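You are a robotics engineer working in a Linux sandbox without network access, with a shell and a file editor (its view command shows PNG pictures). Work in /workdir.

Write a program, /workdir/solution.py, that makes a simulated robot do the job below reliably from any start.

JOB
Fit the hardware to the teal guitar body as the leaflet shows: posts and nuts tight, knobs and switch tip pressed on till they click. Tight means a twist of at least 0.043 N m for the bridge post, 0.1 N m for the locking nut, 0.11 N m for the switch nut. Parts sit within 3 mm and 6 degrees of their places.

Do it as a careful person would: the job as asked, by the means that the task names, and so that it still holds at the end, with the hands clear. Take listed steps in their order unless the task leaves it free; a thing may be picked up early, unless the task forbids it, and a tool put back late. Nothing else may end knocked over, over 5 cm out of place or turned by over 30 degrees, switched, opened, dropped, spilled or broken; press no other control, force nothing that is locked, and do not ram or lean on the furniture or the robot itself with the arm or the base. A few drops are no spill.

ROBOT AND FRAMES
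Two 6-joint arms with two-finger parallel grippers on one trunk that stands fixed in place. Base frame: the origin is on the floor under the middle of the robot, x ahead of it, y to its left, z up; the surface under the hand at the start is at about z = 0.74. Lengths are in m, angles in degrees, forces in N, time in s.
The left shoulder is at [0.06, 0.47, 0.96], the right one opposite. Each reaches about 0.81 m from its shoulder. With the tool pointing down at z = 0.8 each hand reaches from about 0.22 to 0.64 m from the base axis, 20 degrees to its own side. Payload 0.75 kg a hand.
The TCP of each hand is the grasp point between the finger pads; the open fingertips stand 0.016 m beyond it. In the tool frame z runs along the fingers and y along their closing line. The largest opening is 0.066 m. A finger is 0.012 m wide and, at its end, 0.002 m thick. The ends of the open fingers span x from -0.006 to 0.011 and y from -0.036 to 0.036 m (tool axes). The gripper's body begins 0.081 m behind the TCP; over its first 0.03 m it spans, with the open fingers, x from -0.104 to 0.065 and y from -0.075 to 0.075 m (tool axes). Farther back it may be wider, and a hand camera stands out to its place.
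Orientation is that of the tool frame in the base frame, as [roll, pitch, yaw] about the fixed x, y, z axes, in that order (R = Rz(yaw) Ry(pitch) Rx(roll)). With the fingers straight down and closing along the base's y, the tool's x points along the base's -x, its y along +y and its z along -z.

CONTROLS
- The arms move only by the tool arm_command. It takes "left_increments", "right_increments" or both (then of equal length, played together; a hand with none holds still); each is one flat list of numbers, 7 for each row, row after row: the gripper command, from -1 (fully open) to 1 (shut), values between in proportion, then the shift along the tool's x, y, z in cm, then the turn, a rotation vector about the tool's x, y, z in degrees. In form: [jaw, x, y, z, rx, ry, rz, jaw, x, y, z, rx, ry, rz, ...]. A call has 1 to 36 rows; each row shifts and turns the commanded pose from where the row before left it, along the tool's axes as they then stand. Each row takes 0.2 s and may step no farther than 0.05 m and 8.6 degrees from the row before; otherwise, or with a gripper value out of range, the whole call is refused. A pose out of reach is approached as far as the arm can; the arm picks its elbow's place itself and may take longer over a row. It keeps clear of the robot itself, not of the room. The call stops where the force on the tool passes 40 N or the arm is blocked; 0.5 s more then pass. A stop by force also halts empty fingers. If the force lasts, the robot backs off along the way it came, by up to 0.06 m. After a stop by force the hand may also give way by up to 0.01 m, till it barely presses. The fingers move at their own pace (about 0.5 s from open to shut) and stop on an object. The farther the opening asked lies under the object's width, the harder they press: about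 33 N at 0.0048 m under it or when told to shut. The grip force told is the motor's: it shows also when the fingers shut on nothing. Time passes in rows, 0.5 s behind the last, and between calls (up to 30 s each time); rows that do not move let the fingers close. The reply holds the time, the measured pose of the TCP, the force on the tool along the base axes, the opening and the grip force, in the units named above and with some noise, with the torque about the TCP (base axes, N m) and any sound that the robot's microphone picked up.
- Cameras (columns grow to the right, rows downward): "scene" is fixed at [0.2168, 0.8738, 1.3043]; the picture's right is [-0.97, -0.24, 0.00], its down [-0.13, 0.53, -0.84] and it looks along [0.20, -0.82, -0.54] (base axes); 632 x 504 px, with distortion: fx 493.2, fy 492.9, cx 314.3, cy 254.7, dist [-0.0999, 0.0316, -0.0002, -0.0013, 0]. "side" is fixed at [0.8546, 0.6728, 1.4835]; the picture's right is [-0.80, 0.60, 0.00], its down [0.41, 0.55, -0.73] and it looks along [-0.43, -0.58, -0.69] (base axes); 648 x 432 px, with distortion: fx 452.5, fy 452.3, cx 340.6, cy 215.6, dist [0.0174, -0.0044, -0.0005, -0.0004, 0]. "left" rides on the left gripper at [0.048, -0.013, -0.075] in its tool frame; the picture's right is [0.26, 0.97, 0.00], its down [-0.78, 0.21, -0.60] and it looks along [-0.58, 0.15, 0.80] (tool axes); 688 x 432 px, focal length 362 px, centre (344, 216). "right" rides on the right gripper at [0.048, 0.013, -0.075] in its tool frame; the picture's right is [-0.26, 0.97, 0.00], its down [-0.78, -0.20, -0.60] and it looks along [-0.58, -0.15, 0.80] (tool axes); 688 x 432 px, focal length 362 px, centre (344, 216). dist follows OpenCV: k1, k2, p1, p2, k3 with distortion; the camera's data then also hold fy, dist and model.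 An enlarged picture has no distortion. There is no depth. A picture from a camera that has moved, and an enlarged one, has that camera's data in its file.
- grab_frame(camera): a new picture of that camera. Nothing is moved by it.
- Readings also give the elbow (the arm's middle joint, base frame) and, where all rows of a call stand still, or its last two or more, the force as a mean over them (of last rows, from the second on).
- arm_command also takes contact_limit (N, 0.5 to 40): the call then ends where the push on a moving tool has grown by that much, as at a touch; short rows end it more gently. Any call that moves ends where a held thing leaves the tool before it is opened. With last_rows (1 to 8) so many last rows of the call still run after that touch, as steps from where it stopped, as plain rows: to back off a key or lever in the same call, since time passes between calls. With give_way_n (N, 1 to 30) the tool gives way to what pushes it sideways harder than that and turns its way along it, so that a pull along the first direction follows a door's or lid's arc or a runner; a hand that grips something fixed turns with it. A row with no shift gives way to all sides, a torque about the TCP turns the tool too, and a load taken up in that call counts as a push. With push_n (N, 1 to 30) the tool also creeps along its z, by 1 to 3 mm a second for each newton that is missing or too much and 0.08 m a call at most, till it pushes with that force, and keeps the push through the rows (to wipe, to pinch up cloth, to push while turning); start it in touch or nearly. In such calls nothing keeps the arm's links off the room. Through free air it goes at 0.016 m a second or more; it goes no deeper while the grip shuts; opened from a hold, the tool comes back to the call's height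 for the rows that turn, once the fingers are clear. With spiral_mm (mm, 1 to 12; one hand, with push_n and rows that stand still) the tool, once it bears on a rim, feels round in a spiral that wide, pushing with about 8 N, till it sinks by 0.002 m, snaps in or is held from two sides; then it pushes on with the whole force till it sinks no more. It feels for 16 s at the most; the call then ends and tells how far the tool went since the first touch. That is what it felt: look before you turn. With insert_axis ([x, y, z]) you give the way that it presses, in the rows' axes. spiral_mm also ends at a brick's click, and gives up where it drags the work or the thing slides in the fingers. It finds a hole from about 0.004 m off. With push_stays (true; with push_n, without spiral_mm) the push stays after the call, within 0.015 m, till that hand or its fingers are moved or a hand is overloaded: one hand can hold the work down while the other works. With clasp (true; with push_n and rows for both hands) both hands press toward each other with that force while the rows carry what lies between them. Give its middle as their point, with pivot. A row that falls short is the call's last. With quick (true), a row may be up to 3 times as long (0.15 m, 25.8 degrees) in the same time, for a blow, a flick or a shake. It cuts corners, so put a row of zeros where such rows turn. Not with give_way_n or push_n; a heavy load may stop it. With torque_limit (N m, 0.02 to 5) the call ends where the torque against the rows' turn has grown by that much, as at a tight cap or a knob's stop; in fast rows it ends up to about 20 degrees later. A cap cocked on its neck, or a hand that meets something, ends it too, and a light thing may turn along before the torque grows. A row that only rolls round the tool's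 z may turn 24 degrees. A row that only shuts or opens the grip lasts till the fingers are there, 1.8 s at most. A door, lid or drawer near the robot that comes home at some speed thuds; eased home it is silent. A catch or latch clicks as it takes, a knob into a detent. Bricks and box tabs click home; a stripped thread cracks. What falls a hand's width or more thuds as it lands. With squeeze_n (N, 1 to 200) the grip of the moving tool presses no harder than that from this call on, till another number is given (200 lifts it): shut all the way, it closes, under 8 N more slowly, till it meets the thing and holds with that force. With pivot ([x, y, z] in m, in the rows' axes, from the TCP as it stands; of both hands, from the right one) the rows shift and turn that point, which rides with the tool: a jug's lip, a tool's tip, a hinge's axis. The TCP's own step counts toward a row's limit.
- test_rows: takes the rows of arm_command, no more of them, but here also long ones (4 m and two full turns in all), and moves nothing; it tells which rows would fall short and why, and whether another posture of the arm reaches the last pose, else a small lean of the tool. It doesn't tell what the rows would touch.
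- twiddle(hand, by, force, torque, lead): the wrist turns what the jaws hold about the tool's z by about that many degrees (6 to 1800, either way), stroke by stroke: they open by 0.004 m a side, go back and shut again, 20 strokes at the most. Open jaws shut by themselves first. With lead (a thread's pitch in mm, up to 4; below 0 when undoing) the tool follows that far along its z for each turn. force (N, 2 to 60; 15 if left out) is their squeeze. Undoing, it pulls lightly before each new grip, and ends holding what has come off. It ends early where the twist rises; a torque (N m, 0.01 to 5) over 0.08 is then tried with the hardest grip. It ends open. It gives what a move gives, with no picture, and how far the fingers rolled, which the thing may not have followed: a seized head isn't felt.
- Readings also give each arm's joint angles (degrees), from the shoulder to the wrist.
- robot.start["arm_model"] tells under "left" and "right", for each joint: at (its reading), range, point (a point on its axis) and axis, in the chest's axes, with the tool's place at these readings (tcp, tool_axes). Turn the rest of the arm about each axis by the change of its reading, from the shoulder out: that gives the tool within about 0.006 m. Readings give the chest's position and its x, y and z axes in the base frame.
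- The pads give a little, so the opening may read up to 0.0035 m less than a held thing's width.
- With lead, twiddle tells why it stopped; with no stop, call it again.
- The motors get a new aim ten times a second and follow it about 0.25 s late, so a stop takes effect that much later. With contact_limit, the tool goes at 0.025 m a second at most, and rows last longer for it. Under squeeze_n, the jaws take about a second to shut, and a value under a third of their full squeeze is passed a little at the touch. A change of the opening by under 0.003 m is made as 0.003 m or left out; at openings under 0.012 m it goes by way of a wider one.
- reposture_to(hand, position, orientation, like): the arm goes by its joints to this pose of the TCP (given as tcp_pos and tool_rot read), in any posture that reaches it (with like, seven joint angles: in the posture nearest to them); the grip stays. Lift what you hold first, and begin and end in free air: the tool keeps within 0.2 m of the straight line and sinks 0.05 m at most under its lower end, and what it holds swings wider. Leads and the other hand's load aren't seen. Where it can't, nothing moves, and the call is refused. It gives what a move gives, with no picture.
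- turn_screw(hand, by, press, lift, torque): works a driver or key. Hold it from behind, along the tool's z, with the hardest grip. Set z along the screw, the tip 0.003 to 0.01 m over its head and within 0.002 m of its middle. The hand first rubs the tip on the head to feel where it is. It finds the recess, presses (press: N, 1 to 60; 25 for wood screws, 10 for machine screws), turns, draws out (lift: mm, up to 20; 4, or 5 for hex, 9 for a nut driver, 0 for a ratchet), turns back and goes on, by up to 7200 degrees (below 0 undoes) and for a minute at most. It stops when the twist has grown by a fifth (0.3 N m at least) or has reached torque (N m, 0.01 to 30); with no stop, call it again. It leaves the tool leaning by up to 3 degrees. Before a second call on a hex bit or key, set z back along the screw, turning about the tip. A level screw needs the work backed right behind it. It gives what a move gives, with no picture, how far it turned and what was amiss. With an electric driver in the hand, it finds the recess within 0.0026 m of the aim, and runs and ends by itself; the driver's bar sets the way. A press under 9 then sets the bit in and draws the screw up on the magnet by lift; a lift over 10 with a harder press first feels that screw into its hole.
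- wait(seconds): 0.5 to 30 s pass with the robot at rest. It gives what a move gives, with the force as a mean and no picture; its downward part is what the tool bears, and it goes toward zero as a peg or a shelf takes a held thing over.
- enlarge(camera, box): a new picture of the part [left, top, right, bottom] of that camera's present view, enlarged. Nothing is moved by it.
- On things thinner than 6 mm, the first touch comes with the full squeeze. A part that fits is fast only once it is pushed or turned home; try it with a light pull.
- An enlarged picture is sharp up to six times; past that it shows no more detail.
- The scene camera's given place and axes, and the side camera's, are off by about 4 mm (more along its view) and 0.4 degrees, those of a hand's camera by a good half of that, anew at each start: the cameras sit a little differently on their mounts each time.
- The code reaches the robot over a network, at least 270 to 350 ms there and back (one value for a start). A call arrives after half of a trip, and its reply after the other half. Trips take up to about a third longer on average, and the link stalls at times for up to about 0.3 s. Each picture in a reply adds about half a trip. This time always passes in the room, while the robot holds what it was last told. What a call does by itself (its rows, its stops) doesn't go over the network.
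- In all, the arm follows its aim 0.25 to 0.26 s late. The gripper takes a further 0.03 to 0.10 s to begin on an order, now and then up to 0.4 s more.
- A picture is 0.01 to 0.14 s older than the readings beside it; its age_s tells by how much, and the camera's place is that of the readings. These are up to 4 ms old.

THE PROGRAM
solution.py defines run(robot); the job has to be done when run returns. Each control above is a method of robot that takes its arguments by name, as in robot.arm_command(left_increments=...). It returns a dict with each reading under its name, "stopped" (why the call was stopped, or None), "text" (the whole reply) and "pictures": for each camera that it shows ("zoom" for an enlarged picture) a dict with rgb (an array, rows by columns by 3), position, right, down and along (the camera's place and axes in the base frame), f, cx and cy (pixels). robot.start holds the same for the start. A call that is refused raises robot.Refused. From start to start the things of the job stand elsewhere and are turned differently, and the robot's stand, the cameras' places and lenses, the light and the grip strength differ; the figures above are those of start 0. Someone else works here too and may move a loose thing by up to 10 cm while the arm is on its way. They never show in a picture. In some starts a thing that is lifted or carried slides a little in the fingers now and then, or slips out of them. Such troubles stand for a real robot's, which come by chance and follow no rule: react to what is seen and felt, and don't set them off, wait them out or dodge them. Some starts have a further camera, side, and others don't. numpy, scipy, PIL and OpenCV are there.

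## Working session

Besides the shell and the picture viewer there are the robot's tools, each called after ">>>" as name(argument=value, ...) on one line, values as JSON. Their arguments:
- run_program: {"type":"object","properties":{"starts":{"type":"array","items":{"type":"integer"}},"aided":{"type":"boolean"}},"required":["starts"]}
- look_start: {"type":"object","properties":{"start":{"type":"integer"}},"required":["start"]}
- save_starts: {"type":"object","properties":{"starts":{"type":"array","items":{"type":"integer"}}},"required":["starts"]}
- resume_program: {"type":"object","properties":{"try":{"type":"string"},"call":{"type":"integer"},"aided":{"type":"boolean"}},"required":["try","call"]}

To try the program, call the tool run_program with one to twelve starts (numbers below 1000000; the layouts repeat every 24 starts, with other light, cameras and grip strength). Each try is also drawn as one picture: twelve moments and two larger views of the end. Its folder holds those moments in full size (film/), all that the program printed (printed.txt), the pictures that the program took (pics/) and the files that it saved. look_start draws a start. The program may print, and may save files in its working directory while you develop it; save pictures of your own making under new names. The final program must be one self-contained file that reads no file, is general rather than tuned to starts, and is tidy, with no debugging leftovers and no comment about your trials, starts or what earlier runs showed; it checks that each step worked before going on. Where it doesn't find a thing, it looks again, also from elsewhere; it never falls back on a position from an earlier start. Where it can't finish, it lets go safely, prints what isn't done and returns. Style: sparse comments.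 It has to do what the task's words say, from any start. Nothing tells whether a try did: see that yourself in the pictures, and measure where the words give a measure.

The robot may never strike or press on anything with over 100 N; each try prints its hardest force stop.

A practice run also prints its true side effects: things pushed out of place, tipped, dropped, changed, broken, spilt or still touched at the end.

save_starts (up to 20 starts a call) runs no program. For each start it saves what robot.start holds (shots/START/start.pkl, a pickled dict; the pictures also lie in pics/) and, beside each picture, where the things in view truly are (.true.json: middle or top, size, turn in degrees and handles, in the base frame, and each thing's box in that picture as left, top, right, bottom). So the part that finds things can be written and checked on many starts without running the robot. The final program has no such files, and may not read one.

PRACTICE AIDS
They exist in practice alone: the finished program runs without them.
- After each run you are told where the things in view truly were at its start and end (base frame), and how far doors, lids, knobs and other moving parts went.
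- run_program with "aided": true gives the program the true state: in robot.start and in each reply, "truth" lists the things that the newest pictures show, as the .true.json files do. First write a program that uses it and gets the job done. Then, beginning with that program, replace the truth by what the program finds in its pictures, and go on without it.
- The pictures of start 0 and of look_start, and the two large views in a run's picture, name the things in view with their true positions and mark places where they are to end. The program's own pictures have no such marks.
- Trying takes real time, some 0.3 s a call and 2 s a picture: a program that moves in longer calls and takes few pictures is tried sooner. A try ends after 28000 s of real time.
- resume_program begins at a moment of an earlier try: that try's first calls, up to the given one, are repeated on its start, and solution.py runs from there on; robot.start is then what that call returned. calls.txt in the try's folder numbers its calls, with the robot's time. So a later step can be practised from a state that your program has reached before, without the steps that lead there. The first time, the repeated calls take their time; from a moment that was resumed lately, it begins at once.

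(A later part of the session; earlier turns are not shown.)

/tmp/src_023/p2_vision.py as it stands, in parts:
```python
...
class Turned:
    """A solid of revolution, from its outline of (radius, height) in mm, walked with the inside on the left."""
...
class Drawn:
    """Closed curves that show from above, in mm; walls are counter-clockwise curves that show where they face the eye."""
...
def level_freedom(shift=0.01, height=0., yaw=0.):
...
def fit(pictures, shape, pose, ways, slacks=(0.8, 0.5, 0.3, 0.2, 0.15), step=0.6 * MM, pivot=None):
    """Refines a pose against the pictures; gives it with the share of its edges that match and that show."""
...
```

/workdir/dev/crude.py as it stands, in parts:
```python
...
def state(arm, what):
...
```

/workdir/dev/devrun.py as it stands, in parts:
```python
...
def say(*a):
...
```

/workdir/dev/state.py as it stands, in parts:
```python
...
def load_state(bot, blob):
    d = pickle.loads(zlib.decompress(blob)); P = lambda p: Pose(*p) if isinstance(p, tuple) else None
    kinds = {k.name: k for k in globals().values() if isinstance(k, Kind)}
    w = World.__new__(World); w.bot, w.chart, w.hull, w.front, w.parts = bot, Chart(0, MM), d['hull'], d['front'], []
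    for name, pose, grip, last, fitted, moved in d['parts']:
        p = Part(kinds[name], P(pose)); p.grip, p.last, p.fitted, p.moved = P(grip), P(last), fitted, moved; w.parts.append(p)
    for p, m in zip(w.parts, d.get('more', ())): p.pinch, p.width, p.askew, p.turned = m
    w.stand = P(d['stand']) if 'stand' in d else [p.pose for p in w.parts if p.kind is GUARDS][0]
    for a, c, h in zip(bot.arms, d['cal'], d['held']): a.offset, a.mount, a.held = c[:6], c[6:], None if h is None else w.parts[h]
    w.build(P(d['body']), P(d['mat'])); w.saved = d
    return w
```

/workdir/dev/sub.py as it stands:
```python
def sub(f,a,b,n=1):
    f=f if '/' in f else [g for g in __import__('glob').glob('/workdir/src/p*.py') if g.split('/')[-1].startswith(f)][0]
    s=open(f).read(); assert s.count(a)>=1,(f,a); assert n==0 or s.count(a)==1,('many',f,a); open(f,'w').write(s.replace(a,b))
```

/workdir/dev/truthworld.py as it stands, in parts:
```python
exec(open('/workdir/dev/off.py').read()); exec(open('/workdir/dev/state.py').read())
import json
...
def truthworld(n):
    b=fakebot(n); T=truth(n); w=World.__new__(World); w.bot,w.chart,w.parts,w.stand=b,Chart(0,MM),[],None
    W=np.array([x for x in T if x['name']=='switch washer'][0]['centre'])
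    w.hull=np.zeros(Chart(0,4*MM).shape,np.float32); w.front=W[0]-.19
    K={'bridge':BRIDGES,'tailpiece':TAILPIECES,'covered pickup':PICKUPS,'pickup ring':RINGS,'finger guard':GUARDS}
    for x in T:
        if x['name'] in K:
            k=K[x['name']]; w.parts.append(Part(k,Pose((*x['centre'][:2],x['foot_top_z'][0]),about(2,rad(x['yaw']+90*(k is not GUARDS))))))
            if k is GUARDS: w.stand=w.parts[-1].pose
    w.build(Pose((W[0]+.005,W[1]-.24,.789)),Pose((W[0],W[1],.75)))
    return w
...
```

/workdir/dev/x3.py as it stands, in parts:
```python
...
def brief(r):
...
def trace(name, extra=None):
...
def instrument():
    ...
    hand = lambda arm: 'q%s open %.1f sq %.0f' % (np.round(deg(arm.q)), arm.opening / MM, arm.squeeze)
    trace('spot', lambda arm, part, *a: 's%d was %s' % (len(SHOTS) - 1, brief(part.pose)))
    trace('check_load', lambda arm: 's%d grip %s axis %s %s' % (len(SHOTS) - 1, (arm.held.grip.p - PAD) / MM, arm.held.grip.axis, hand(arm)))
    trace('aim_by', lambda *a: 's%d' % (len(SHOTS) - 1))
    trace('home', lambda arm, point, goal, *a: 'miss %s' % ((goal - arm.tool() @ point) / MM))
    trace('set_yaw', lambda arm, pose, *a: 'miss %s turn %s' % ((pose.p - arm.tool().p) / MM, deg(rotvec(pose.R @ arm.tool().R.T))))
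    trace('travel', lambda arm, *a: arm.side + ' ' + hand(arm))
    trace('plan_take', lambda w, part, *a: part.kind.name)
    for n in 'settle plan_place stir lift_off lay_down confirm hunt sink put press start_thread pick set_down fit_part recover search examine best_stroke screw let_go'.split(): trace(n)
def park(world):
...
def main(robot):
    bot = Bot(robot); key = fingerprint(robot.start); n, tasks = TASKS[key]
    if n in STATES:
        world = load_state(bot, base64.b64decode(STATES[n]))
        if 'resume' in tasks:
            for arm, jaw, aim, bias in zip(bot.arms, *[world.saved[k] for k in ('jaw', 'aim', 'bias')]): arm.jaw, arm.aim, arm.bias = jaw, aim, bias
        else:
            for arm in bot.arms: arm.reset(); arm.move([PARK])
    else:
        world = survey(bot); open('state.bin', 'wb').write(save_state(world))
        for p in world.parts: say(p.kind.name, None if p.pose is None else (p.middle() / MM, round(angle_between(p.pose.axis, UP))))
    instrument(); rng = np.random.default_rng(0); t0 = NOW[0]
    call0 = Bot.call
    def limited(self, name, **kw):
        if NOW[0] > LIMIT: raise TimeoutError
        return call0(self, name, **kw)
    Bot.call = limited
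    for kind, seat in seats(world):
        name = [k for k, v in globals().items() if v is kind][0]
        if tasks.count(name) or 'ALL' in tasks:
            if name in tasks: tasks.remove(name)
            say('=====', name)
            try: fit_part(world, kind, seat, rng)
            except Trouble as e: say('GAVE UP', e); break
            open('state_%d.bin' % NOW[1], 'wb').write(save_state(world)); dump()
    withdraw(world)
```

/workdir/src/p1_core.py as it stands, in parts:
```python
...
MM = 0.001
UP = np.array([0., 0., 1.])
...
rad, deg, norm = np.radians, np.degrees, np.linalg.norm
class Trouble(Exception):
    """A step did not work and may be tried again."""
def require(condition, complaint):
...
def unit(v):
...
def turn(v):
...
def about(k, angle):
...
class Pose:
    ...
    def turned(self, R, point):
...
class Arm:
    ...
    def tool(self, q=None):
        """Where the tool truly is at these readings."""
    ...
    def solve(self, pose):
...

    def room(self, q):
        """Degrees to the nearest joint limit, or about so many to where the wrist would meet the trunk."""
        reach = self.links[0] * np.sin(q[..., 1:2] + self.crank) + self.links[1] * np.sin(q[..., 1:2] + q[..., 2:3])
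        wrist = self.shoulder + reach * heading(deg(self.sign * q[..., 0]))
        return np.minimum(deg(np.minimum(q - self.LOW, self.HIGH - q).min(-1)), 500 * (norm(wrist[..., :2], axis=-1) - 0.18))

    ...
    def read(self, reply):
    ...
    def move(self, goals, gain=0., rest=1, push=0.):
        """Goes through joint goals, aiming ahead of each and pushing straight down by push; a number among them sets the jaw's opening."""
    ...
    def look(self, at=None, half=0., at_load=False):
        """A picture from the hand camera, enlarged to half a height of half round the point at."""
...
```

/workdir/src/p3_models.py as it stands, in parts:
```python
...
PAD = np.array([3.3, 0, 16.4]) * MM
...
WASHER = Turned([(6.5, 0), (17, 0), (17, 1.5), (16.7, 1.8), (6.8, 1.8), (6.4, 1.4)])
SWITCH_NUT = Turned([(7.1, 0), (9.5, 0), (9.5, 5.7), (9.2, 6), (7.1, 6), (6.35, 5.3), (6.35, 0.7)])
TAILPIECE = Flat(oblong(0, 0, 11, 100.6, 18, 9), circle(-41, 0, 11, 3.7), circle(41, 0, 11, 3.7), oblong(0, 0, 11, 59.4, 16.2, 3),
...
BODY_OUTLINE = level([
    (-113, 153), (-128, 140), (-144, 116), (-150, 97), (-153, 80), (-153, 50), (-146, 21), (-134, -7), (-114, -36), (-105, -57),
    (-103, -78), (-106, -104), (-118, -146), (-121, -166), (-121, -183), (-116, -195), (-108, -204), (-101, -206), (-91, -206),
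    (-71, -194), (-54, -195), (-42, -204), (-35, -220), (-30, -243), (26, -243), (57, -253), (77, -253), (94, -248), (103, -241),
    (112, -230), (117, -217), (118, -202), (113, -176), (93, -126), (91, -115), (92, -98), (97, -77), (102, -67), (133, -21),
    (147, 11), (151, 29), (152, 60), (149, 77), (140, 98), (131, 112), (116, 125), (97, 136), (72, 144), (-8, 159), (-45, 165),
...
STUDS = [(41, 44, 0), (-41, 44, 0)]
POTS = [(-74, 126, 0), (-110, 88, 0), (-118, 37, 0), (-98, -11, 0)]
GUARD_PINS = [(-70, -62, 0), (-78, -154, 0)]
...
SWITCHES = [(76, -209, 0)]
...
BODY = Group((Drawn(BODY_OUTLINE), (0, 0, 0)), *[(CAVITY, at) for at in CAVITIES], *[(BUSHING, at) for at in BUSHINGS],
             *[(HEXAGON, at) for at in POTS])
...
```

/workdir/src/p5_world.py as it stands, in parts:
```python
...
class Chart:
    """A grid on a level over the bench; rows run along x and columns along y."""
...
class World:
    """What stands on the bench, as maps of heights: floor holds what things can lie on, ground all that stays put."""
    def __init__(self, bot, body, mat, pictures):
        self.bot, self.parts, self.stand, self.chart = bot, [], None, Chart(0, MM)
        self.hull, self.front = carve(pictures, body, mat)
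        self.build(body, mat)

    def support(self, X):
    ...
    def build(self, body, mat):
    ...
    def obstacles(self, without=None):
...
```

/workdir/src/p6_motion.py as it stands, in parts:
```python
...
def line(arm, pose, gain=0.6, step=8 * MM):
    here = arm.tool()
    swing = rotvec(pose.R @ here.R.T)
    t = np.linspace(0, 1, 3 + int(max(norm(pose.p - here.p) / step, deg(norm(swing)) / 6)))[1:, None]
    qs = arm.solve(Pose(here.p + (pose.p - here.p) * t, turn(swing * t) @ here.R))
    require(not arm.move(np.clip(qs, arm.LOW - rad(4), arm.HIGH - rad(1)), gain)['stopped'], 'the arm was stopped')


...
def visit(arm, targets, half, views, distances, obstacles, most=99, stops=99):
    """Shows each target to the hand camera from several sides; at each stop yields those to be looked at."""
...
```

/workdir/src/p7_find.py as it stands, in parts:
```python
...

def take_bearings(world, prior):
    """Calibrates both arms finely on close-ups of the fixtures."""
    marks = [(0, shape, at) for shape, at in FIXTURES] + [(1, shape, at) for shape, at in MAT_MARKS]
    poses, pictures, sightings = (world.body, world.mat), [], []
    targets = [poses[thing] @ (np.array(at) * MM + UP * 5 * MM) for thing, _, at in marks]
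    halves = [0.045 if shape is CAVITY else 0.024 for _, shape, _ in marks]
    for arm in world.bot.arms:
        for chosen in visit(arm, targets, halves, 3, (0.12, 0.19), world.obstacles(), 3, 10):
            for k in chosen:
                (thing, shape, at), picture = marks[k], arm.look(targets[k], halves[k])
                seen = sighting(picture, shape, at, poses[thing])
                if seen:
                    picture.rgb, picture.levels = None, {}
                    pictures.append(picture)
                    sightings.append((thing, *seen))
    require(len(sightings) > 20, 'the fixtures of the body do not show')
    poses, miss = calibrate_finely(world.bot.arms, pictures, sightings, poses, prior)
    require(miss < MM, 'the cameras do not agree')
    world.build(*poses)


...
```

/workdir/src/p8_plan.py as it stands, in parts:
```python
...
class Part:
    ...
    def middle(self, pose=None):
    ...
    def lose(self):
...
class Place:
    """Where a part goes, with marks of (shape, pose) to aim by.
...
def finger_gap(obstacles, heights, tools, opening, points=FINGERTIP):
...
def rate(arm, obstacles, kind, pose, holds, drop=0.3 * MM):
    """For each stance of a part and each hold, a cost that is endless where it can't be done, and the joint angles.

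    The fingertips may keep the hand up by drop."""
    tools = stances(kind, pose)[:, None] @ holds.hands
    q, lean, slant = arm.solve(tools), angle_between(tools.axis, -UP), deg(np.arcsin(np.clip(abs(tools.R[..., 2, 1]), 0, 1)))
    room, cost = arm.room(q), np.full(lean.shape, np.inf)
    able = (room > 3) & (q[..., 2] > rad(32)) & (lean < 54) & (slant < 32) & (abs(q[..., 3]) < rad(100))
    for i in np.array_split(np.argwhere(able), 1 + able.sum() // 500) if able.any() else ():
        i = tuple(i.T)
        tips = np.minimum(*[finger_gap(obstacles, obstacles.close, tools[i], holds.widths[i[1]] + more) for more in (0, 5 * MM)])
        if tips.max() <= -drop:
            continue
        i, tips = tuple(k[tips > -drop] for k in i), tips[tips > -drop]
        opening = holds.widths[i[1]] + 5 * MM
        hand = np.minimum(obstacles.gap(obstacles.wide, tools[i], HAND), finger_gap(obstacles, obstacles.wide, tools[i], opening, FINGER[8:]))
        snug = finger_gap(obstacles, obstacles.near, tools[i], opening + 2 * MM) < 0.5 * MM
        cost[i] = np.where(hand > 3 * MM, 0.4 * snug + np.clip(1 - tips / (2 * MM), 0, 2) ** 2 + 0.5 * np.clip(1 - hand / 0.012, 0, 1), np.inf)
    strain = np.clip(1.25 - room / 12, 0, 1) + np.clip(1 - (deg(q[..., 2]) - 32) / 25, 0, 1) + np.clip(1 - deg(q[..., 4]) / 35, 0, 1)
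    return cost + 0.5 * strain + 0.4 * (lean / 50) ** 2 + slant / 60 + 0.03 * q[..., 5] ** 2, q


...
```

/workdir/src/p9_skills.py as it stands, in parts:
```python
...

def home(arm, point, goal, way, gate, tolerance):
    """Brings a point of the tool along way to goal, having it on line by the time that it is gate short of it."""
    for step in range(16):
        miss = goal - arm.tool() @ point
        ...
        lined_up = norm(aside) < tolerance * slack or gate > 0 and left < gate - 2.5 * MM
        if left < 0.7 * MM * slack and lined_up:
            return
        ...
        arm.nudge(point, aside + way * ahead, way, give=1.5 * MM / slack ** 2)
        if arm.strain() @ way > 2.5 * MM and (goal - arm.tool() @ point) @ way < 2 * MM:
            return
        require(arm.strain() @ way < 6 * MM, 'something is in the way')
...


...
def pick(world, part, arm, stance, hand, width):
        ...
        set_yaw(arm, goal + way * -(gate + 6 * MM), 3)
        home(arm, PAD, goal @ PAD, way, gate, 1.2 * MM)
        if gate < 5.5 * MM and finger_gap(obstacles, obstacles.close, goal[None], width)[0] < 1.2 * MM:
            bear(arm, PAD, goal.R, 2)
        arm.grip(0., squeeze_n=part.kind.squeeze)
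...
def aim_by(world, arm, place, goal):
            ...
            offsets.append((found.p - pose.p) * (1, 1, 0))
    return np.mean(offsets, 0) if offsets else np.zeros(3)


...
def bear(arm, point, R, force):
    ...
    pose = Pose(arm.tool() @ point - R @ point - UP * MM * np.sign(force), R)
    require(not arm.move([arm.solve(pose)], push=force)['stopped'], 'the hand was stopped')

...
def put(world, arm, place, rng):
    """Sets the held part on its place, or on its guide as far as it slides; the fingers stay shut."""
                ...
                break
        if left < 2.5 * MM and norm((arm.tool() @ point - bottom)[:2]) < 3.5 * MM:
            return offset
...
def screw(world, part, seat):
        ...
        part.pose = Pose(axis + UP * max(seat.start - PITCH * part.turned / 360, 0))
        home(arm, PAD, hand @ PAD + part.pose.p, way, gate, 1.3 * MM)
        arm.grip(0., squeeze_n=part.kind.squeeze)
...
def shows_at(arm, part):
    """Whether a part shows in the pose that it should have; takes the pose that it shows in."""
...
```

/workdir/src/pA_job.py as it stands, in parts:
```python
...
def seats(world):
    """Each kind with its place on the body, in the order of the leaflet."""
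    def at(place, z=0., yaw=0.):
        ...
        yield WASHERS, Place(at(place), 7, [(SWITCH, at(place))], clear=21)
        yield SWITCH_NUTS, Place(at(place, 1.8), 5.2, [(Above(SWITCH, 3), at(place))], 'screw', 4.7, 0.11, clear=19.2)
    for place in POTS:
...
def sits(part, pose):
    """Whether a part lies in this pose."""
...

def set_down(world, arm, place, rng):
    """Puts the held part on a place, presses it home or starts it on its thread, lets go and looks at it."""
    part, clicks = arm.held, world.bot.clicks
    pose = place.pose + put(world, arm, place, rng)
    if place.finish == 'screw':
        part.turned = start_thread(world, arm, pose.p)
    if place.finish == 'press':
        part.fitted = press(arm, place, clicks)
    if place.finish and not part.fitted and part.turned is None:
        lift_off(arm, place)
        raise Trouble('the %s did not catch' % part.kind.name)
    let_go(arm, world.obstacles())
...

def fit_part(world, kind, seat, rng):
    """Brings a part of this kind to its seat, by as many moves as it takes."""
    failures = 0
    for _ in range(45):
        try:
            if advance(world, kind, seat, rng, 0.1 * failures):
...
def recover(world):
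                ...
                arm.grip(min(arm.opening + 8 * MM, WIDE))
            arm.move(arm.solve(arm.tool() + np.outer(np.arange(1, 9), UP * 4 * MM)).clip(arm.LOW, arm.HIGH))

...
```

View /workdir/pics/t.png

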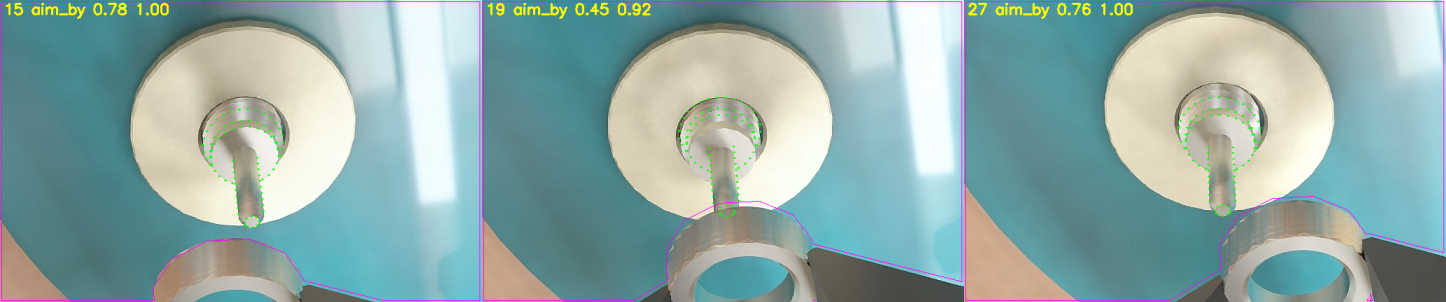

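```bash
cd /workdir && cat > /tmp/e.py <<'EOF'
exec(open('/workdir/dev/sub.py').read())
# A
sub('p1','''    def room(self, q):''','''    def reach(self, pose):
        """Like solve, but leans the tool about its fingertips by as much as keeps the elbow bent."""
        a, b, c = self.links
        for _ in range(3):
            wrist = pose.p - c * pose.axis - self.shoulder
            hinge = np.cross(pose.axis, unit(wrist))
            excess = norm(wrist, axis=-1, keepdims=True) - norm([a + b * np.cos(rad(26) - self.crank), b * np.sin(rad(26) - self.crank)])
            pose = pose.turned(turn(unit(hinge) * np.clip(excess / (c + PAD[2]), 0, 0.1)), pose @ PAD)
        return np.clip(self.solve(pose), self.LOW - rad(4), self.HIGH - rad(1))

    def room(self, q):''')
sub('p6',"""    qs = arm.solve(Pose(here.p + (pose.p - here.p) * t, turn(swing * t) @ here.R))
    require(not arm.move(np.clip(qs, arm.LOW - rad(4), arm.HIGH - rad(1)), gain)['stopped'], 'the arm was stopped')""",
"""    qs = arm.reach(Pose(here.p + (pose.p - here.p) * t, turn(swing * t) @ here.R))
    require(not arm.move(qs, gain)['stopped'], 'the arm was stopped')""")
sub('pA',"arm.move(arm.solve(arm.tool() + np.outer(np.arange(1, 9), UP * 4 * MM)).clip(arm.LOW, arm.HIGH))","arm.move(arm.reach(arm.tool() + np.outer(np.arange(1, 9), UP * 4 * MM)))")
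sub('p9',"arm.move([arm.solve(pose)], push=force)","arm.move([arm.reach(pose)], push=force)")
# C
sub('p8',"np.clip(1 - (deg(q[..., 2]) - 32) / 25, 0, 1) + np.clip(1 - deg(q[..., 4]) / 35, 0, 1)","2.5 * np.clip(1 - (deg(q[..., 2]) - 32) / 25, 0, 1) ** 2 + np.clip(1 - deg(q[..., 4]) / 35, 0, 1)")
# D
sub('p9','''def home(arm, point, goal, way, gate, tolerance):
    """Brings a point of the tool along way to goal, having it on line by the time that it is gate short of it."""''',
'''def home(arm, point, goal, way, gate, tolerance, beyond=1.):
    """Brings a point of the tool along way to goal or so far beyond, having it on line by the time that it is gate short of it."""''')
sub('p9',"if left < 0.7 * MM * slack and lined_up:","if -beyond < left < 0.7 * MM * slack and lined_up:")
sub('p9',"(goal - arm.tool() @ point) @ way < 2 * MM:\n            return","-beyond < (goal - arm.tool() @ point) @ way < 2 * MM:\n            return")
sub('p9',"""        home(arm, PAD, goal @ PAD, way, gate, 1.2 * MM)
        if gate < 5.5 * MM and finger_gap(obstacles, obstacles.close, goal[None], width)[0] < 1.2 * MM:
            bear""","""        shallow, flush = gate < 5.5 * MM, finger_gap(obstacles, obstacles.close, goal[None], width)[0] < 1.2 * MM
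        home(arm, PAD, goal @ PAD + way * MM * (shallow and not flush), way, gate, 1.2 * MM, 1.6 * MM)
        if shallow and flush:
            bear""")
sub('p9',"home(arm, PAD, hand @ PAD + part.pose.p, way, gate, 1.3 * MM)","home(arm, PAD, hand @ PAD + part.pose.p, way, gate, 1.3 * MM, 1.3 * MM)")
# E
sub('p3',"SWITCH_NUT = Turned(","WASHER.cloud += UP * 2 * MM  # a thin part that the fingers must stay well above\nSWITCH_NUT = Turned(")
sub('pA',"'screw', 4.7, 0.11, clear=19.2)","'screw', 5.6, 0.11, clear=19.2)")
sub('pA',"Place(at(place, 1.8), 5.2,","Place(at(place, 1.8), 6,")
sub('p9',"if left < 2.5 * MM and norm((arm.tool()","if left < (3.7 if place.finish == 'screw' else 2.5) * MM and norm((arm.tool()")
# F
sub('p7','''def take_bearings(world, prior):''','''def follow_body(world, arm):
    """Finds the body anew, as it may have been pushed; what lies on it goes along."""
    old = world.body
    targets = old @ (np.array(STUDS + POTS[::3] + GUARD_PINS + SWITCHES) * MM)
    pictures = [arm.look() for _ in visit(arm, targets, 0.04, 2, (0.22, 0.3), world.obstacles(), stops=4)]
    new = fit(pictures, Drawn(BODY_OUTLINE), old, level_freedom(0.02, 0, 4), (12, 8, 5, 3, 2, 1.4), 2 * MM)[0]
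    new, match, _ = fit(pictures, BODY, new, level_freedom(0.002, 0, 0.5), (1, 0.7, 0.5), 1.5 * MM)
    world.body_checked = True
    if match > 0.25:
        for part in world.parts:
            if part.pose is not None and world.support(part.middle()) > world.table + 0.03:
                part.pose = new @ old.inv @ part.pose
        world.build(new, world.mat)


def take_bearings(world, prior):''')
sub('p5',"self.bot, self.parts, self.stand, self.chart = bot, [], None, Chart(0, MM)","self.bot, self.parts, self.stand, self.body_checked, self.chart = bot, [], None, False, Chart(0, MM)")
sub('p9',"""    return np.mean(offsets, 0) if offsets else np.zeros(3)
""","""    if place.marks and not world.body_checked and (not offsets or norm(np.mean(offsets, 0)) > 2.3 * MM):
        follow_body(world, arm)
        raise Trouble('the place was not where it should be')
    return np.mean(offsets, 0) if offsets else np.zeros(3)
""")
sub('pA',"""def set_down(world, arm, place, rng):""","""def set_down(world, arm, place, is_seat, rng):""")
sub('pA',"""    if place.finish == 'screw':
        part.pose = pose + UP * place.start
    elif not shows_at(arm, part) and not part.fitted:
        part.lose()
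""","""    if place.finish == 'screw':
        part.pose = pose + UP * place.start
    elif shows_at(arm, part):
        part.fitted |= is_seat and sits(part, pose)
    elif not part.fitted:
        part.lose()
""")
sub('pA',"""    pose = place.pose + put(world, arm, place, rng)
""","""    pose, world.body_checked = place.pose + put(world, arm, place, rng), False
""")
sub('pA',"set_down(world, arm, place, rng)\n            return","set_down(world, arm, place, place is seat, rng)\n            return")
sub('pA','''def fit_part(world, kind, seat, rng):
    """Brings a part of this kind to its seat, by as many moves as it takes."""
    failures = 0
    for _ in range(45):
        try:''','''def fit_part(world, step, rng):
    """Does a step of the leaflet, by as many moves as it takes."""
    failures = 0
    for _ in range(45):
        kind, seat = next(itertools.islice(seats(world), step, None))
        try:''')
sub('pA',"""        for kind, seat in seats(world):
            fit_part(world, kind, seat, rng)""","""        for step in range(len(world.parts)):
            fit_part(world, step, rng)""")
sub('/workdir/dev/x3.py',"    for kind, seat in seats(world):","    for step, (kind, seat) in enumerate(seats(world)):")
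sub('/workdir/dev/x3.py',"try: fit_part(world, kind, seat, rng)","try: fit_part(world, step, rng)")
sub('/workdir/dev/x3.py',"    for n in 'settle plan_place","    trace('follow_body', lambda w, arm: brief(w.body))\n    for n in 'settle plan_place")
sub('/workdir/dev/x3.py',"    for step, (kind, seat)","""    if 'SHIFT' in tasks:
        true = world.body; say('body', brief(true))
        for arm, d, a in ((bot.left, (0.012, -0.008, 0), 2), (bot.right, (-0.015, 0.005, 0), -4)):
            world.build(true.turned(about(2, rad(a)), true.p) + d, world.mat); follow_body(world, arm)
        world.build(true, world.mat); world.body_checked = False
    for step, (kind, seat)""")
sub('/workdir/dev/state.py',"w.bot, w.chart, w.hull, w.front, w.parts = bot,","w.body_checked = False; w.bot, w.chart, w.hull, w.front, w.parts = bot,")
sub('/workdir/dev/truthworld.py',"w=World.__new__(World);","w=World.__new__(World); w.body_checked=False;")
EOF
python /tmp/e.py && grep -n "sits(" src/*.py
```

```text
src/pA_job.py:32:def sits(part, pose):
src/pA_job.py:58:        part.fitted |= is_seat and sits(part, pose)
src/pA_job.py:79:        elif not seat.finish and sits(part, seat.pose):
```

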